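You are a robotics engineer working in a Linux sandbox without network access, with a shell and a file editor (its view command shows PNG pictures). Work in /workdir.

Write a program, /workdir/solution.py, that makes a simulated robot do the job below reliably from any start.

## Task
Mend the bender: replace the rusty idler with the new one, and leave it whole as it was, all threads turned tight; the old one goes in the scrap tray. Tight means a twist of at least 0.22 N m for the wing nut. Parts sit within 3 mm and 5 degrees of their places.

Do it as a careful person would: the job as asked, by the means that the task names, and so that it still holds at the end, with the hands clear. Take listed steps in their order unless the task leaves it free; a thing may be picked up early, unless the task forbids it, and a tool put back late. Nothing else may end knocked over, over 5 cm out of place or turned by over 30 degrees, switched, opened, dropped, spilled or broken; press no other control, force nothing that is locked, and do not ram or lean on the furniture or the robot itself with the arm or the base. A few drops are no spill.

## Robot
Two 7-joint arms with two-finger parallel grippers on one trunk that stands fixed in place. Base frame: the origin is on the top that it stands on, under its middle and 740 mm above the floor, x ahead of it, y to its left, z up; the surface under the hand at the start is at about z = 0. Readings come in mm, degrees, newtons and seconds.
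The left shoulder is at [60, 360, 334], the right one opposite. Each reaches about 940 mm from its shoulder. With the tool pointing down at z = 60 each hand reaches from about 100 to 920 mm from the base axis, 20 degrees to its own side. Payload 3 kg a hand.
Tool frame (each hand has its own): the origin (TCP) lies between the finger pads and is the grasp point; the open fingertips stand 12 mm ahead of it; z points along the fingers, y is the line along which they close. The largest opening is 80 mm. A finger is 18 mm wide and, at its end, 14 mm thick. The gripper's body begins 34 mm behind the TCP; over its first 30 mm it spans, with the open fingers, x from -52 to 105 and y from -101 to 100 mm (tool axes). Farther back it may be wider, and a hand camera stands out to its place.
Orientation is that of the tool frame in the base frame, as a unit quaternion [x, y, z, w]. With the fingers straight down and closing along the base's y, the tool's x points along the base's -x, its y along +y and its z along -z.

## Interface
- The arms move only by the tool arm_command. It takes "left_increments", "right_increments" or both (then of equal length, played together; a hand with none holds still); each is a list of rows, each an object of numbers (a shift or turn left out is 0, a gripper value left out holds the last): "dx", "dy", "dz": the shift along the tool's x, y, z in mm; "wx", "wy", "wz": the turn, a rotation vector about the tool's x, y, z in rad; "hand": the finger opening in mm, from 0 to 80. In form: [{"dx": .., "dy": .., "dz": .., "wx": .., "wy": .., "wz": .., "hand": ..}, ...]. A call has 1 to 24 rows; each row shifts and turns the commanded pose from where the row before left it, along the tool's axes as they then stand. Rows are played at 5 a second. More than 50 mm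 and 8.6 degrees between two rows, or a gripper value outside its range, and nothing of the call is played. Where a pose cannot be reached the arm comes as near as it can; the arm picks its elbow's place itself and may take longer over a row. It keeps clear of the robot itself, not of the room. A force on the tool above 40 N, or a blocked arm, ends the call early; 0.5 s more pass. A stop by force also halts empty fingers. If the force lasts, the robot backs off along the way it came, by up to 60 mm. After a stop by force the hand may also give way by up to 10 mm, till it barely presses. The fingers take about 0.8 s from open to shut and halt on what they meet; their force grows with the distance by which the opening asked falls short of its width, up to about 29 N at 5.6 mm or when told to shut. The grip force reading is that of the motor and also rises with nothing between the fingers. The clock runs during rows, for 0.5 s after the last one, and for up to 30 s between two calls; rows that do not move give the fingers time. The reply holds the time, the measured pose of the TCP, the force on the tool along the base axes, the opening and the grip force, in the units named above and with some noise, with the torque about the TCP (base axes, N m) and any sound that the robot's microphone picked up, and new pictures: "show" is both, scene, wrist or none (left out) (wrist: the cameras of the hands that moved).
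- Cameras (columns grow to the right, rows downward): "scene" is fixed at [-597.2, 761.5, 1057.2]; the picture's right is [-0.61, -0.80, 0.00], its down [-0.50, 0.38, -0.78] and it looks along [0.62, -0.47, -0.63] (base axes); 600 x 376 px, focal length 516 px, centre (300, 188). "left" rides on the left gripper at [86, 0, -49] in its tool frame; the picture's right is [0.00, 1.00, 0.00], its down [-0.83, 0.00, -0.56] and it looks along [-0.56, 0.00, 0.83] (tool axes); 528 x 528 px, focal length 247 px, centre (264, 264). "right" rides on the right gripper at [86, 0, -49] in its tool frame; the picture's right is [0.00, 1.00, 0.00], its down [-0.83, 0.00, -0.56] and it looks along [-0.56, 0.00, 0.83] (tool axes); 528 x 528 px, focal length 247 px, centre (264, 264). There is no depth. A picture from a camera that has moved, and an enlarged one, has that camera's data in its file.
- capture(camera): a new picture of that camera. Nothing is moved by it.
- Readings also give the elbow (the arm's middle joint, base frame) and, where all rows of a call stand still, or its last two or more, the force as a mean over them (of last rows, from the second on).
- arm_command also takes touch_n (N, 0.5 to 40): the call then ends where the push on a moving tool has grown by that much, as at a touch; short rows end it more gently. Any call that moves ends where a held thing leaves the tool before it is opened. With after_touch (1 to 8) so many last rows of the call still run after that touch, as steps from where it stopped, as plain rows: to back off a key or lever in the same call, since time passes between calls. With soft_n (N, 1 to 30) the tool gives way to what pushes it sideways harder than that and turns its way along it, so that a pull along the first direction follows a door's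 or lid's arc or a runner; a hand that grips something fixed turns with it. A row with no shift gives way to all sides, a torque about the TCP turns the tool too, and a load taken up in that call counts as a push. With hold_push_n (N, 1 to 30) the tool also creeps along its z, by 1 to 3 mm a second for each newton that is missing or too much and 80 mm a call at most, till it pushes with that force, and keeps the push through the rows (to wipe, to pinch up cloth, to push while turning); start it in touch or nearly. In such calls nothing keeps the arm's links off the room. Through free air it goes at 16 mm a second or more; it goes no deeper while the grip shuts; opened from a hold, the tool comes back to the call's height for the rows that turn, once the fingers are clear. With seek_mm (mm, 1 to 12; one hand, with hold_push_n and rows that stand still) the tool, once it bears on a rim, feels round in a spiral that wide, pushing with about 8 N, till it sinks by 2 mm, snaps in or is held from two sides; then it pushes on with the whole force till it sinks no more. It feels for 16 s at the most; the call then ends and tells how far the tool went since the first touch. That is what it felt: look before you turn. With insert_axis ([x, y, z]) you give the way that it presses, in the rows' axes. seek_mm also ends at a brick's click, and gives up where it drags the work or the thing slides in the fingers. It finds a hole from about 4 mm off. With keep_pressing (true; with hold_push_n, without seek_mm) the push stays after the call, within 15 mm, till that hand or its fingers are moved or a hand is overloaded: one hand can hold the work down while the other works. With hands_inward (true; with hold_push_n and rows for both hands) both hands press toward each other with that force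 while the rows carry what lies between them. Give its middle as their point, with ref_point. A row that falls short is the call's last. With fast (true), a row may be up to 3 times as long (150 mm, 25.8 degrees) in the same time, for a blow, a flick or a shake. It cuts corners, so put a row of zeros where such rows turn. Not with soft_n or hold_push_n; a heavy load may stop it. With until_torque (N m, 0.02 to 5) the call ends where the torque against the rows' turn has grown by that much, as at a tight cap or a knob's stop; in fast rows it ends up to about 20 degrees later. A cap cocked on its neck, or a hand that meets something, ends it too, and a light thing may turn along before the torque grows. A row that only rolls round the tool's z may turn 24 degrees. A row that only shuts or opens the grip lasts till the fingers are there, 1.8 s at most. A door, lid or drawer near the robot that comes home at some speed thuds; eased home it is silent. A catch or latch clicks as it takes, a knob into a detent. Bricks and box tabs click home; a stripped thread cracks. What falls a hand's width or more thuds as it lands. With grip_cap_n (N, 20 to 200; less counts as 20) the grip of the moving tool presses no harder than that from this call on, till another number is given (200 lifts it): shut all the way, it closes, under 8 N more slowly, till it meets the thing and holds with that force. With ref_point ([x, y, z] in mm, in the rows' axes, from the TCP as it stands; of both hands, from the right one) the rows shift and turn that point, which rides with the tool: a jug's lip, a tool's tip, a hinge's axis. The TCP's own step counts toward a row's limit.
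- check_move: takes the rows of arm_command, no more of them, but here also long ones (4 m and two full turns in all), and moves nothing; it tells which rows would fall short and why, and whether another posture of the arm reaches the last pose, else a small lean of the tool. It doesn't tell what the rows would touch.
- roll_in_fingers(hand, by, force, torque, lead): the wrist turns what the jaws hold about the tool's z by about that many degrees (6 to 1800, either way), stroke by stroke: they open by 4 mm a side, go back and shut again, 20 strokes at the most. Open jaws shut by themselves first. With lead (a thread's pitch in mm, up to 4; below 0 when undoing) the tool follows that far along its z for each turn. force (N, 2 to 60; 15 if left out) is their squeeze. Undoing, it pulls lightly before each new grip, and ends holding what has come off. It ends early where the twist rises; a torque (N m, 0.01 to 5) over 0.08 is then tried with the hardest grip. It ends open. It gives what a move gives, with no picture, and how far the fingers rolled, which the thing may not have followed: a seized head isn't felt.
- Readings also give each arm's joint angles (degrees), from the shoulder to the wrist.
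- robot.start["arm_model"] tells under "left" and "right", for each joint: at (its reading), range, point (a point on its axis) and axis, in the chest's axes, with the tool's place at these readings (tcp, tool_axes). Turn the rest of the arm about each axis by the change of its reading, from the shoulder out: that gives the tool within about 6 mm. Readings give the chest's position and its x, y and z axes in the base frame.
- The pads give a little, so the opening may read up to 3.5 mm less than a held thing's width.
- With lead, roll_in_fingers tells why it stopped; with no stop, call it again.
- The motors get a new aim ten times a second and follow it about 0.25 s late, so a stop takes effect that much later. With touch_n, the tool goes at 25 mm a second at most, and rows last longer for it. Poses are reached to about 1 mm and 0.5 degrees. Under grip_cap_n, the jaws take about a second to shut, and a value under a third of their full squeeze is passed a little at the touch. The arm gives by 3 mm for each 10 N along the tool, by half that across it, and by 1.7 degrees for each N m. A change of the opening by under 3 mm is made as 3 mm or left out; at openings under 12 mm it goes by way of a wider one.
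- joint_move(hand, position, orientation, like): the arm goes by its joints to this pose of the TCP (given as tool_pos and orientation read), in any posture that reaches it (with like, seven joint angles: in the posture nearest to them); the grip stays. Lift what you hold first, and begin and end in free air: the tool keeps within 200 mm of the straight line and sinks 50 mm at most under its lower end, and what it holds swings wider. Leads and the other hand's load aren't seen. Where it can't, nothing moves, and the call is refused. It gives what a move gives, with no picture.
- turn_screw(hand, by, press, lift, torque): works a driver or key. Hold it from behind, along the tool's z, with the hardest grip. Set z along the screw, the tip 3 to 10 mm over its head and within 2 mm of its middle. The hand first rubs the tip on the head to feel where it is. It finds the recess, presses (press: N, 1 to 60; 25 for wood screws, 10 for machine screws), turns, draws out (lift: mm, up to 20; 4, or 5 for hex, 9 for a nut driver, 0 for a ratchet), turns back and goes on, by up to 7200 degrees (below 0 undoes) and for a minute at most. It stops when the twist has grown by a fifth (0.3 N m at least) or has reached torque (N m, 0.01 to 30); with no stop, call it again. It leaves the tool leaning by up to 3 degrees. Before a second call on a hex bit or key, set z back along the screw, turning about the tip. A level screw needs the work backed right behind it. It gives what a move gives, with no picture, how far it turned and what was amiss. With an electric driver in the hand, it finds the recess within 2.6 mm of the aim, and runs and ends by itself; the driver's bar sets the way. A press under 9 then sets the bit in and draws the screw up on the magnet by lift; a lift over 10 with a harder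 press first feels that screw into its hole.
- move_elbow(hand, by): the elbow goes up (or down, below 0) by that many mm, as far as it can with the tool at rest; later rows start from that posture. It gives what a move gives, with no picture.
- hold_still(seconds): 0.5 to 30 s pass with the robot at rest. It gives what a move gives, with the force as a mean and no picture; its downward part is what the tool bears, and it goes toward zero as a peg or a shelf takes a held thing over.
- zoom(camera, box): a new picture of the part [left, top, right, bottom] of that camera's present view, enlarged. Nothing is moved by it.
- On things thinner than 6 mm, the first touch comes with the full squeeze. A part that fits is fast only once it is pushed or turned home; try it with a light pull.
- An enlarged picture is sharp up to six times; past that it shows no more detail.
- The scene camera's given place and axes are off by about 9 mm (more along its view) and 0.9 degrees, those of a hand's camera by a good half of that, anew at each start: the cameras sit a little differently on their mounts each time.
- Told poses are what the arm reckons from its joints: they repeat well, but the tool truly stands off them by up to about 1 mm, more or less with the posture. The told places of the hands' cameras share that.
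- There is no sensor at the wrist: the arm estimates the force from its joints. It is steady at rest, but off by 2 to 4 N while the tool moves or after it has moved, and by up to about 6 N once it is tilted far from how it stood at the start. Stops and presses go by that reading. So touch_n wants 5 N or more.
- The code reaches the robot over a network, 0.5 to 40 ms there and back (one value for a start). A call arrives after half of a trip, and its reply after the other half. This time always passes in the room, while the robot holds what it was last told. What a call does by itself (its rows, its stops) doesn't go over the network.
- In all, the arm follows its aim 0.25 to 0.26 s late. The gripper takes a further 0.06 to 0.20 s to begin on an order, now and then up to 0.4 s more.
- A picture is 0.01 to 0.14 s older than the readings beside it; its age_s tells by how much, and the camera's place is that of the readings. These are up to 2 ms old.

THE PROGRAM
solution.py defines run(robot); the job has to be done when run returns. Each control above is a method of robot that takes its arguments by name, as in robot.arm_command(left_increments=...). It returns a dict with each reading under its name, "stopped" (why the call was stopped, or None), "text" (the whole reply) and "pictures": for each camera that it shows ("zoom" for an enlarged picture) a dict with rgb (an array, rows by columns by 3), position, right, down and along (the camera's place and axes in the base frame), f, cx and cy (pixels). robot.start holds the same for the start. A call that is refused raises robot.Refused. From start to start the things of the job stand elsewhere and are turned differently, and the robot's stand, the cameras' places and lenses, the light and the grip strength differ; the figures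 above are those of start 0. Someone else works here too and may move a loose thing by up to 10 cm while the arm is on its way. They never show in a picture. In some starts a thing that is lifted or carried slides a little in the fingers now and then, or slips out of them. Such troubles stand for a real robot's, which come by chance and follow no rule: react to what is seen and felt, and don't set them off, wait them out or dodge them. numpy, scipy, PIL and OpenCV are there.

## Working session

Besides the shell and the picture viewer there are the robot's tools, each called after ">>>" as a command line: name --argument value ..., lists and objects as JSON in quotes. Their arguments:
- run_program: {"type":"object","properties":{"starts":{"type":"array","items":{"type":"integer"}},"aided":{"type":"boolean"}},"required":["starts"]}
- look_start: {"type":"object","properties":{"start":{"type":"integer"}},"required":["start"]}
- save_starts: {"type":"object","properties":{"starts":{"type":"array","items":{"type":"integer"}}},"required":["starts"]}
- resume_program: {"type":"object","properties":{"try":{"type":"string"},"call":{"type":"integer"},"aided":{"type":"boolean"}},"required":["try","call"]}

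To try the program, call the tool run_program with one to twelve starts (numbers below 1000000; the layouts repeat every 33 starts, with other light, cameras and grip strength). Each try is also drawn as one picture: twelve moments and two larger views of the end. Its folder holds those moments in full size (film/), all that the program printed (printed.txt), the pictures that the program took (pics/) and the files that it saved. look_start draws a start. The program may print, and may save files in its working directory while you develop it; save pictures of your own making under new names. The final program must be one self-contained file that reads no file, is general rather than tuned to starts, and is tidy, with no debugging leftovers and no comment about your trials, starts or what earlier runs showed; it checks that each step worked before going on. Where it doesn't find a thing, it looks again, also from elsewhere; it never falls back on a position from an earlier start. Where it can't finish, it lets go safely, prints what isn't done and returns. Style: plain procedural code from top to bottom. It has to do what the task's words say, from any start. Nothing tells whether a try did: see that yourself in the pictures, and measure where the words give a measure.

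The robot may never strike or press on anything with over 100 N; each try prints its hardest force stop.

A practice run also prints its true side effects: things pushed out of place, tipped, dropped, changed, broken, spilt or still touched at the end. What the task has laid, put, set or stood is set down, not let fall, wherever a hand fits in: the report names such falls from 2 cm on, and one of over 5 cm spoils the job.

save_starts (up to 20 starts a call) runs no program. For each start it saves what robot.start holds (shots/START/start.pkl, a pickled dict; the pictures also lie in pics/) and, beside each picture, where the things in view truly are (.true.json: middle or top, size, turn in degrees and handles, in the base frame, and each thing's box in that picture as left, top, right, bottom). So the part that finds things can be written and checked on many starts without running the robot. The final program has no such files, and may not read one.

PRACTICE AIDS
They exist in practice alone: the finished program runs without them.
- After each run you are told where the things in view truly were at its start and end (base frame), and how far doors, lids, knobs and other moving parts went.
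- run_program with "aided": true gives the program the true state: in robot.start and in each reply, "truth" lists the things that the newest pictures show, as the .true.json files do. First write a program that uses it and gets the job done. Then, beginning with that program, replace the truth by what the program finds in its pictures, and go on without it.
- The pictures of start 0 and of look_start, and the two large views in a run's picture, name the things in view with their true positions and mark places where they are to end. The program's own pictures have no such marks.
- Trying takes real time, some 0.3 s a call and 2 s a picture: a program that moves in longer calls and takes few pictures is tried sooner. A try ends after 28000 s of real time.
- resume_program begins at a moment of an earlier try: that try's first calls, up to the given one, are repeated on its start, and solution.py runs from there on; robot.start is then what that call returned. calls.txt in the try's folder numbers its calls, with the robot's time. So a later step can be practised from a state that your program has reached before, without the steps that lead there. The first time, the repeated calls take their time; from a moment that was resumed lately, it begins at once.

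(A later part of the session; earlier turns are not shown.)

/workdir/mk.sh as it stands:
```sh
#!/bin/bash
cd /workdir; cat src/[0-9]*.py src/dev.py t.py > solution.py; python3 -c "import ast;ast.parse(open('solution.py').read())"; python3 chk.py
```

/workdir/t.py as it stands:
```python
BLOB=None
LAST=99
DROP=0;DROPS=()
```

```bash
cd /workdir && ls && wc -l src/*.py && cat res.sh
```

```text
chk.py
crops.py
ddata.py
dev.py
ed.py
ftest.py
ikx.py
last.sh
lay.py
layouts.pkl
layouts.py
lib0.py
mk.sh
mklay.py
mont.py
off.py
offl.py
pdata.py
pics
ptest.py
res.sh
runs
shots
show.sh
solution.py
src
src_041
src_042
start0
sumlog.sh
t.py
t_aid.py
t_data.py
t_drop.py
t_fetch.py
t_job.py
t_x.py
  119 src/10_head.py
  340 src/20_motion.py
  276 src/30_see.py
  230 src/35_find.py
  517 src/40_handle.py
  208 src/50_run.py
   70 src/dev.py
 1760 total
#!/bin/bash
# usage: res.sh harness [run step] [last]   -> builds solution.py, prints call to resume at
cd /workdir; python3 - "$@" <<'PY'
import sys,pickle,base64,zlib
h=sys.argv[1];blob=None;last=int(sys.argv[4]) if len(sys.argv)>4 else 99
if len(sys.argv)>3 and sys.argv[2]!='-':
    b=open('runs/%s/state_%02d.pkl'%(sys.argv[2],int(sys.argv[3])),'rb').read();print('resume',sys.argv[2],'call',pickle.loads(b)['call']);blob=base64.b64encode(zlib.compress(b)).decode()
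open('t.py','w').write('BLOB=%r\nLAST=%d\n'%(blob,last)+open(h).read())
PY
./mk.sh
```

```bash
cd /workdir && cat src/10_head.py src/20_motion.py
```

```text
"""Replace the rusty idler of the ring bender with the new one.

A pose of a hand is [x, y, z, yaw, tilt] of its pinch point, which lies a little ahead of the TCP.
At yaw 0 the hand's camera is on the -x side; a positive tilt raises the camera.
A place of a thing is [x, y, z, yaw, roll, lean]: where the foot of its axis is, the height it rests at,
and its turns about the upright, its own x and its own y. Units: mm, degrees, N.
"""
import re
from functools import cache
from itertools import islice, product, repeat

import cv2
import numpy as np
from scipy.ndimage import distance_transform_edt
from scipy.optimize import least_squares
from scipy.spatial import ConvexHull
from scipy.spatial.transform import Rotation

PINCH = 7.0
SHOULDERS = {"left": np.array([60.0, 360.0]), "right": np.array([60.0, -360.0])}
THREAD_PITCH = 1.25
LEAFLET_SLOPE = 0.57
PLAIN_TILTS = (0, 10, -10, 20, -20)
REST_JOINTS = np.array([55, 8, 0, 110, 0, 62, -45])
ELBOW_SWIVEL = 37
OVERVIEWS = [(330, -120, 400, 0, 25), (330, 230, 400, 0, 25)]
SEARCH_SPOTS = [(300, -100), (200, 400), (50, 150), (300, 200), (400, -400), (50, -150)]
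HUBS = {"right": [(250, 120), (340, -60)], "left": [(400, 380)]}
TALL, UNSEEN_HEIGHT = 900, 300
MAP_ORIGIN, MAP_CELL, MAP_SIZE = np.array([-250.0, -700.0]), 2.0, (500, 780)


def disc(x, y, radius):
    angles = np.linspace(0, 2 * np.pi, 32, endpoint=False)
    return np.c_[x + radius * np.cos(angles), y + radius * np.sin(angles)]


def rect(x0, y0, x1, y1):
    return np.array([[x0, y0], [x1, y0], [x1, y1], [x0, y1]], float)


def prism(outline, *heights):
    """The corners of an outline at each of the heights."""
    return np.vstack([np.c_[outline, np.full(len(outline), z)] for z in heights])


# Shapes as the corners of convex solids, round each thing's own axis.
WING = prism([(7, 2), (15.5, 6), (19.3, 14), (18, 21), (15.5, 23), (12.5, 22), (7, 11)], -2, 2)[:, [0, 2, 1]]
PAINTED = [prism(rect(-60, -125, 60, 125), 0, 12), *(prism(disc(0, y, 9), 12, 47) for y in (-92, 92))]
FITTINGS = [*(prism(disc(0, y, 4), 47, 64) for y in (-92, 92)), *(prism(disc(-14, y, 6), 12, 58) for y in (-42, 42)),
            *(prism(disc(x, y, 8), 12, 19) for x in (-48, 48) for y in (-113, 113)),
            prism(disc(16, 0, 20), 16, 46), prism(disc(16, 0, 7), 46, 90), prism(disc(16, 0, 3), 90, 102)]
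SHAPES = {
    "bender": PAINTED + FITTINGS,
    "idler": [prism(disc(0, 0, 20), 0, 30)],
    "plate": [prism(rect(-42.5, -108, 14.5, 108), 0, 6), prism(disc(0, 0, 14), 6, 20)],
    "nut": [prism(disc(0, 0, 8), 0, 11), WING, WING * [-1, 1, 1]],
    "crank": [prism(disc(0, 0, 13), 0, 24), prism(rect(0, -8, 89, 8), 12, 18),
              np.vstack([prism(disc(78, 0, 7), 18, 68), prism(disc(78, 0, 10.5), 28, 60)])],
    "cap": [prism(disc(0, 0, 11), 0, 12), prism(disc(0, 0, 13), 12, 19)],
    "tray": [prism(rect(-60, -80, 60, 80), 0, 4), *(prism(rect(-60, y, 60, y + 4), 0, 30) for y in (-80, 76)),
             *(prism(rect(x, -80, x + 4, 80), 0, 30) for x in (-60, 56))],
    "leaflet": [prism(rect(-97 + LEAFLET_SLOPE * z, -210 - 0.2 * z, 97, 210 + 0.2 * z), z, z + 15) for z in range(0, 265, 15)],
}
# The mouths of holes: x, y, z, radius, and whether they open upward (1) or downward (-1).
HOLES = {"idler": [(0, 0, 30, 6, 1), (0, 0, 0, 6, -1)], "nut": [(0, 0, 11, 4, 1), (0, 0, 0, 4, -1)], "cap": [(0, 0, 0, 3, -1)],
         "plate": [(x, side * y, 3, radius, 1) for x, y, radius in ((-16, 92, 4), (-30, 42, 6)) for side in (-1, 1)]}
ROUND = ("idler", "cap")
BORES = {"idler": 6, "nut": 4}
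# The rolls and leans at which a part comes to rest on a flat top, the upright one first.
RESTS = {"cap": [(0, 0), (81, 0), (180, 0)], "idler": [(0, 0), (90, 0)], "nut": [(0, 0), (90, 0), (119, 0)],
         "crank": [(0, 8), (90, 0), (-90, 0)], "plate": [(0, 0)]}
COLOURS = {"bender": "teal", "plate": "teal", "idler": "steel", "rusty idler": "rust", "nut": "steel", "crank": "black",
           "cap": "red", "tray": "warm", "leaflet": "print"}
GREYS = ("steel", "black")
SHRINK = 1 / 3
# The spacing of the points at which a thing's outline is compared with a picture.
GRAINS = {"bender": 3, "plate": 1.5, "idler": 1.4, "nut": 0.8, "crank": 1.4, "cap": 1, "tray": 3, "leaflet": 5}
# How each part is held: height of the pinch over its foot, opening before the grip, width in the grip,
# straight lift that frees it, and the hand's yaws against the part's own (None for a round part).
HOLDS = {
    "cap": dict(height=7, opening=54, width=24.4, lift=25, turns=(None,)),
    "crank": dict(height=10, opening=54, width=25.9, lift=45, turns=(0,)),
    "nut": dict(height=12, opening=52, width=15.8, lift=20, turns=(-15, 0, 15)),
    "plate": dict(height=17, opening=50, width=26.7, lift=65, turns=(90, 270)),
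    "idler": dict(height=15, opening=60, width=39.8, lift=55, turns=(None,)),
}
# Changes to these holds for a part that stands awkwardly. The pinch may stop short of the part's axis,
# or lie aside of it, so that the fingers draw the part over as they shut.
SPARE_HOLDS = {
    "cap": [dict(opening=36), dict(opening=36, height=12)],
    "crank": [dict(opening=38), dict(opening=38, height=17)],
    "nut": [dict(opening=28), dict(opening=50, height=17, width=38.4, turns=(90,))],
    "plate": [dict(opening=38, turns=range(0, 360, 30))],
    "idler": [dict(opening=52 + 2 * abs(aside), height=height, short=short, aside=aside)
              for aside in (0, -14, 14) for height in (15, 20, 24) for short in (0, 7)],
}
# How far over its seat a part may lie on its pins, and a gap short of any at which it would hang there.
HANGS = {"cap": (5,), "crank": (0, 23), "nut": (8, 4, 0), "plate": (0, 14), "idler": (0,)}
SEATED_GAPS = {"cap": 8, "crank": 12, "plate": 6, "idler": 9}
# The slope from which a part that is let go settles on its foot, and where one that has fallen over can be pinched.
SETTLES = {"cap": 36, "crank": 20, "nut": 35, "idler": 36, "plate": 45}
PINCH_POINTS = {"cap": [(0, 0, 10)], "crank": [(78, 0, 45), (0, 0, 12)], "nut": [(0, 0, 12)], "idler": [(0, 0, 15)],
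                "plate": [(0, 0, 16), (-14, 60, 3), (-14, -60, 3)]}
# The hand and wrist as boxes in the tool's axes: x from, x to, half width in y, z from, z to.
HAND_BOXES = [(-20, 20, 102, -70, -34), (-28, 28, 102, -112, -70), (-52, -27, 16, -85, -47),
              (70, 106, 13, -86, -52), (28, 70, 13, -100, -70), (-38, 38, 95, -142, -107),
              (-46, 46, 20, -165, -104), (-52, 52, 22, -290, -165), (-22, 22, 52, -290, -165),
              (-40, 40, 40, -290, -165)]

state = {}
places = {}
seats = {}


class Setback(Exception):
    """A step did not work out; the message tells which."""


# ---------------------------------------------------------------- moving a hand

def wrap(angle, period=360):
    return (angle + period / 2) % period - period / 2


def turned(points, yaw):
    """Points in the plane, turned about the origin."""
    c, s = np.cos(np.radians(yaw)), np.sin(np.radians(yaw))
    return np.asarray(points, float) @ np.array([[c, s], [-s, c]])


def tool_axes(pose):
    return Rotation.from_euler("ZY", [pose[3], 180 + pose[4]], degrees=True).as_matrix()


def shifted(pose, x=0, y=0, z=0, yaw=0):
    """A pose or a place, moved and turned about the upright."""
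    return np.r_[pose[:4] + np.array([x, y, z, yaw]), pose[4:]]


def reading(hand, name):
    return np.array(state["reply"][f"{hand}_{name}"], float)


def tool_frame(hand):
    return reading(hand, "tool_pos"), Rotation.from_quat(reading(hand, "orientation")).as_matrix()


def here(hand):
    """The measured pose; its yaw counts on through whole turns, as the wrist does."""
    tcp, axes = tool_frame(hand)
    yaw = np.degrees(np.arctan2(-axes[0, 1], axes[1, 1]))
    state["yaw"][hand] += wrap(yaw - state["yaw"][hand])
    return np.r_[tcp + PINCH * axes[:, 2], state["yaw"][hand], np.degrees(np.arctan2(axes[2, 0], -axes[2, 2]))]


def subdivide(start, way, mm, degrees):
    poses = []
    for goal in way:
        change = goal - start
        count = max(1, np.linalg.norm(change[:3]) / mm, np.linalg.norm(change[3:]) / degrees)
        poses += list(np.linspace(start, goal, int(np.ceil(count)) + 1)[1:])
        start = goal
    return poses


def rows_through(frame, poses):
    """Increments that lead from a tool frame through the poses."""
    tcp, axes = frame
    rows = []
    for pose in poses:
        next_axes = tool_axes(pose)
        next_tcp = pose[:3] - PINCH * next_axes[:, 2]
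        step = np.r_[axes.T @ (next_tcp - tcp), Rotation.from_matrix(axes.T @ next_axes).as_rotvec()]
        rows.append(dict(zip(("dx", "dy", "dz", "wx", "wy", "wz"), step.tolist())))
        tcp, axes = next_tcp, next_axes
    return rows


def play(hand, rows, **options):
    """Play the rows, less than half a turn a call; returns why they were stopped, or None."""
    count = int(2.95 / max(0.134, *(abs(row.get("wz", 0)) for row in rows)))
    for first in range(0, len(rows), count):
        state["reply"] = state["robot"].arm_command(**{f"{hand}_increments": rows[first:first + count]}, **options)
        here(hand)
        if state["reply"]["stopped"]:
            return state["reply"]["stopped"]
    return None


def move(hand, *way, mm=40, degrees=7.8, **options):
    return play(hand, rows_through(tool_frame(hand), subdivide(here(hand), way, mm, degrees)), **options)


def shut(hand):
    play(hand, [{"hand": 0}])
    return float(reading(hand, "width"))


def spread(hand, opening):
    """Open the fingers; the small step after it lets an arm that was strained settle."""
    play(hand, [{"hand": opening}, {"dz": -0.2}])


def first_short(hand, poses):
    """Index of the first of these poses that the arm would not reach, or None."""
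    text = state["robot"].check_move(**{f"{hand}_increments": rows_through(tool_frame(hand), poses)})["text"]
    if "every row" not in text: log('      chk', poses[-1], text[29:110])
    return None if "every row" in text else int(re.search(r"row (\d+)", text).group(1)) - 1


def follow(hand, way):
    """Go along a way through free air and make sure of having arrived."""
    stopped = move(hand, *way)
    for _ in range(2):
        error = here(hand) - way[-1]
        if stopped or np.abs(error).max() > 20 or (np.abs(error[:3]).max() < 1.5 and np.abs(error[3:]).max() < 1):
            break
        stopped = move(hand, way[-1])
    check_held()
    if stopped or np.abs(here(hand) - way[-1]).max() > 4:
        raise Setback(f"the {hand} hand did not get through: {stopped or 'out of reach'}")


# ---------------------------------------------------------------- keeping clear of things

def kind_of(name):
    return name.split()[-1]


def placed(points, place):
    return np.c_[turned(points[:, :2], place[3]), points[:, 2]] + place[:3]


def map_points(heights):
    """The points of all cells of the map, at these heights."""
    flat = MAP_ORIGIN + MAP_CELL * np.moveaxis(np.indices(MAP_SIZE), 0, 2)
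    return np.dstack([flat, np.broadcast_to(heights, MAP_SIZE)])


def frame_of(name, place):
    """Origin and axes of a thing at a place."""
    axes = Rotation.from_euler("ZXY", place[3:], degrees=True).as_matrix()
    return place[:3] - [0, 0, (np.vstack(SHAPES[kind_of(name)]) @ axes[2]).min()], axes


def solids_of(name, place):
    origin, axes = frame_of(name, place)
    return [origin + solid @ axes.T for solid in SHAPES[kind_of(name)]]


def standing(name, x, y, z=0, yaw=0):
    """The place of a part that stands loose on a flat top."""
    return np.array([x, y, z, yaw, *RESTS[kind_of(name)][0]], float)


def is_upright(name):
    return not places[name][4] and places[name][5] in (0, RESTS[kind_of(name)][0][1])


def fills(kind, points):
    """Which of the points, in a thing's own axes, lie within it."""
    faces = [ConvexHull(solid).equations for solid in SHAPES[kind]]
    return np.any([(points @ face[:, :3].T + face[:, 3] < 0.05).all(axis=-1) for face in faces], axis=0)


@cache
def body_points(kind):
    """Points all through a part, in its own axes."""
    corners = np.vstack(SHAPES[kind])
    spans = [np.linspace(low, high, int((high - low) / 8) + 2) for low, high in zip(corners.min(axis=0), corners.max(axis=0))]
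    grid = np.stack(np.meshgrid(*spans), -1).reshape(-1, 3)
    return np.vstack([corners, grid[fills(kind, grid)]])


def height_map(without=(), margin=4, kept=False):
    """How high the bench and all that stands on it reach, each thing widened by a margin.

    With kept, the spots that are kept free for parts count as taken.
    """
    prisms = [(disc(0, 0, 50), 70), (rect(-250, -24, 26, 24), TALL), (rect(state["bench end"], -700, 750, 860), TALL)]
    for x, y in SHOULDERS.values():
        prisms += [(rect(x - 155, y - 96, x + 10, y + 96), 20), (disc(x, y, 103 - margin / 2), 138),
                   (disc(x, y, 62 - margin), TALL)]
    for name, place in [*places.items(), *(state["kept"].items() if kept else ())]:
        if name not in without:
            prisms += [(solid[:, :2], solid[:, 2].max()) for solid in solids_of(name, place)]
    heights = np.full(MAP_SIZE, 0 if "leaflet" in places else UNSEEN_HEIGHT, np.float32)
    for outline, top in sorted(prisms, key=lambda pair: pair[1]):
        cells = np.round((outline - MAP_ORIGIN)[:, ::-1] / MAP_CELL * 16).astype(np.int32, order="C")
        cv2.fillConvexPoly(heights, cv2.convexHull(cells), float(top), shift=4)
    size = 2 * int(margin / MAP_CELL) + 1
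    return cv2.dilate(heights, cv2.getStructuringElement(cv2.MORPH_ELLIPSE, (size, size)))


def height_at(heights, points):
    cells = np.round((points[..., :2] - MAP_ORIGIN) / MAP_CELL).astype(int)
    return heights[cells[..., 0].clip(0, MAP_SIZE[0] - 1), cells[..., 1].clip(0, MAP_SIZE[1] - 1)]


def hand_points(opening):
    """Points on the hand's surface, from the pinch point, in the tool's axes."""
    boxes = [(x0, x1, -half, half, z0, z1) for x0, x1, half, z0, z1 in HAND_BOXES]
    for thickness, z0, z1 in ((14, -10, 12), (30, -34, -20)):
        inner, outer = opening / 2, opening / 2 + thickness
        boxes += [(-9, 9, inner, outer, z0, z1), (-9, 9, -outer, -inner, z0, z1)]
    points = []
    for box in boxes:
        spacing = 9 if box[5] > -100 else 25
        spans = [np.linspace(a, b, int(np.ceil((b - a) / spacing)) + 1) for a, b in zip(box[::2], box[1::2])]
        grid = np.stack(np.meshgrid(*spans), -1).reshape(-1, 3)
        points.append(grid[(grid[:, 2] == box[5]) | (grid[:, 0] == box[0]) | (grid[:, 0] == box[1])])
    return np.vstack(points) - [0, 0, PINCH]


def load_points(name, place, pose):
    """Points on a part at a place, as a hand at this pose holds it."""
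    origin, axes = frame_of(name, place)
    return (origin + body_points(kind_of(name)) @ axes.T - pose[:3]) @ tool_axes(pose)


def clearance(heights, points, poses):
    """The least gap between the points of a hand at these poses and what lies beneath them."""
    gaps = []
    for pose in poses:
        spots = pose[:3] + points @ tool_axes(pose).T
        gaps.append((spots[:, 2] - height_at(heights, spots)).min())
    return min(gaps)


def backed_off(pose, lift):
    """The two poses by which a hand leaves a spot: straight up, then, if it is empty, back along the tool."""
    if state["held"]:
        return [shifted(pose, z=lift if pose[2] > state["held"]["height"] + 14 else 16)] * 2
    raised = shifted(pose, z=lift)
    return [raised, shifted(raised, *(-max(95 - lift, 0) * tool_axes(pose)[:, 2]))]


def crossings(hand, goal):
    """Ways between two poses in free air that rise over all that lies between, the low and direct ones first.

    A part is carried as low as it can be. The roundabout ways lead over a hub, where the hand turns upright.
    """
    start, (heights, points) = here(hand), load_and_hand()
    for end in (start, goal):
        points = points[height_at(heights, end[:3] + points @ tool_axes(end).T) < TALL]
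    for level, hub in product((0, 190, 330), (None, (start[:2] + goal[:2]) / 2, *HUBS[hand])):
        corners = [] if hub is None else [np.r_[hub, max(start[2], goal[2]), pose[3], 0] for pose in (start, goal)]
        stride = max(1, len(subdivide(start, [*corners, goal], 30, 15)) / 16)
        way = np.array([start, *subdivide(start, [*corners, goal], 30 * stride, 15 * stride)])
        floors = [max(pose[2] + 12 - clearance(heights, points, [pose]) for pose in [first, *subdivide(first, [last], 12, 6)])
                  for first, last in zip(way, way[1:])]
        way[1:-1, 2] *= not state["held"]
        way[:, 2] = np.max([way[:, 2], [level, *floors], [*floors, level], [level] * len(way)], axis=0)
        if max(floors) < 430:
            yield [*way, goal]


def load_and_hand(margin=10):
    """The height map and the points that count while a hand crosses the bench."""
    grip = state["held"]
    if grip:
        return height_map(without=[grip["name"]], margin=margin), np.vstack([hand_points(80), grip["load"]])
    return height_map(margin=margin), hand_points(80)


def way_to(hand, goal, then=()):
    """A way that the arm can go to a pose in free air, from which the poses of `then` are in reach; or None."""
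    short_at_goal = 0
    for way in crossings(hand, goal):
        poses = subdivide(here(hand), [*way, *then], 400, 50)
        short = first_short(hand, poses) if len(poses) <= 24 else 0
        if short is None:
            return way
        short_at_goal += short >= len(poses) - len(then) - 1
        if short_at_goal == 4:
            break
    return None


def travel(hand, goal, then=()):
    way = way_to(hand, goal, then)
    if way:
        follow(hand, way)
    return bool(way)


def frame_at(hand, joints):
    """Place and axes of the tool at these joint angles."""
    model = state["robot"].start["arm_model"][hand]
    axes, offset = np.eye(3), np.zeros(3)
    for angle, angle_at, point, axis in zip(joints, model["at"], np.array(model["point"]), np.array(model["axis"])):
        turn = Rotation.from_rotvec(axis / np.linalg.norm(axis) * np.radians(angle - angle_at)).as_matrix()
        offset, axes = offset + axes @ (point - turn @ point), axes @ turn
    return axes @ model["tcp"] + offset + state["robot"].start["chest position"], axes @ np.array(model["tool_axes"]).T


def upright(hand, joints):
    """These joint angles with the wrist set so that the hand points straight down, and the hand's pose there."""
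    wrist = least_squares(lambda angles: frame_at(hand, [*joints[:4], *angles, joints[6]])[1][:2, 2], joints[4:6]).x
    joints = [float(angle) for angle in (*joints[:4], *wrist, joints[6])]
    tcp, axes = frame_at(hand, joints)
    yaw = np.degrees(np.arctan2(-axes[0, 1], axes[1, 1]))
    return joints, np.r_[tcp - [0, 0, PINCH], easy_yaw(hand, tcp) + wrap(yaw - easy_yaw(hand, tcp)), 0]


def take_posture(hand, joints, margin=40):
    """Change the arm's posture by its joints, if the hand stays clear of everything on the way. True if done."""
    heights, points = load_and_hand(margin)
    for between in np.linspace(reading(hand, "joint angles"), joints, 16)[1:]:
        tcp, axes = frame_at(hand, between)
        spots = tcp + points @ axes.T
        if (spots[:, 2] - height_at(heights, spots)).min() < margin / 2:
            log('posture unsafe', hand, np.array(joints))
            return False
    try:
        state["reply"] = state["robot"].joint_move(hand=hand, position=tcp.tolist(), like=np.array(joints).tolist(),
                                                   orientation=Rotation.from_matrix(axes).as_quat().tolist())
    except state["robot"].Refused:
        log('posture refused', __import__('sys').exc_info()[1])
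        return False
    state["yaw"][hand] = easy_yaw(hand, tcp)
    rep(hand, 'posture')
    check_held()
    return True


def unfold():
    """Lift the right hand by shoulder and elbow alone, for when its wrist can go no farther."""
    joints = reading("right", "joint angles")
    joints[4:6] = np.clip(joints[4:6], [-155, -27], 155)
    options = [joints + [0, lean, 0, fold, 0, 0, 0] for lean in range(-45, 46, 15) for fold in (0, -20, -40)]
    options.sort(key=lambda option: np.linalg.norm((frame_at("right", option)[0] - [330, 0, 380]) * [1, 0.3, 2]))
    return any(take_posture("right", option, margin=4) for option in options[:10])


def untwist(limit=80, swivel=0):
    """Over many moves the right arm winds itself up; unwind it where its upper arm stands nearly upright.

    With a swivel, the elbow is left leaning out to the right by that much.
    """
    rest, pose = upright("right", REST_JOINTS + swivel * np.array([-1, 0, 1, 0, 0, 0, 0]))
    joints = reading("right", "joint angles")
    if (abs(joints[2] - swivel) > limit or abs(joints[4]) > 110) and (travel("right", pose) or unfold()):
        rep('right', 'untwist')
        turn, lean = reading("right", "joint angles")[:2]
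        if abs(turn - rest[0]) > 40:
            take_posture("right", upright("right", [turn, np.copysign(rest[1], lean), REST_JOINTS[0] - turn, *rest[3:]])[0])
        take_posture("right", rest)


def stand_aside(spot):
    """Park the left arm upright and outward, with the slim side of its shoulder to the spot."""
    towards = bearing("left", spot)
    joints, pose = upright("left", [-towards, 12 if towards < -44 else -12, towards - 46, 118, 0, 66, 0])
    if np.abs(reading("left", "joint angles") - joints).max() > 16:
        if not travel("left", pose):
            raise Setback("the left arm cannot be put out of the way")
        take_posture("left", joints, margin=10)
```

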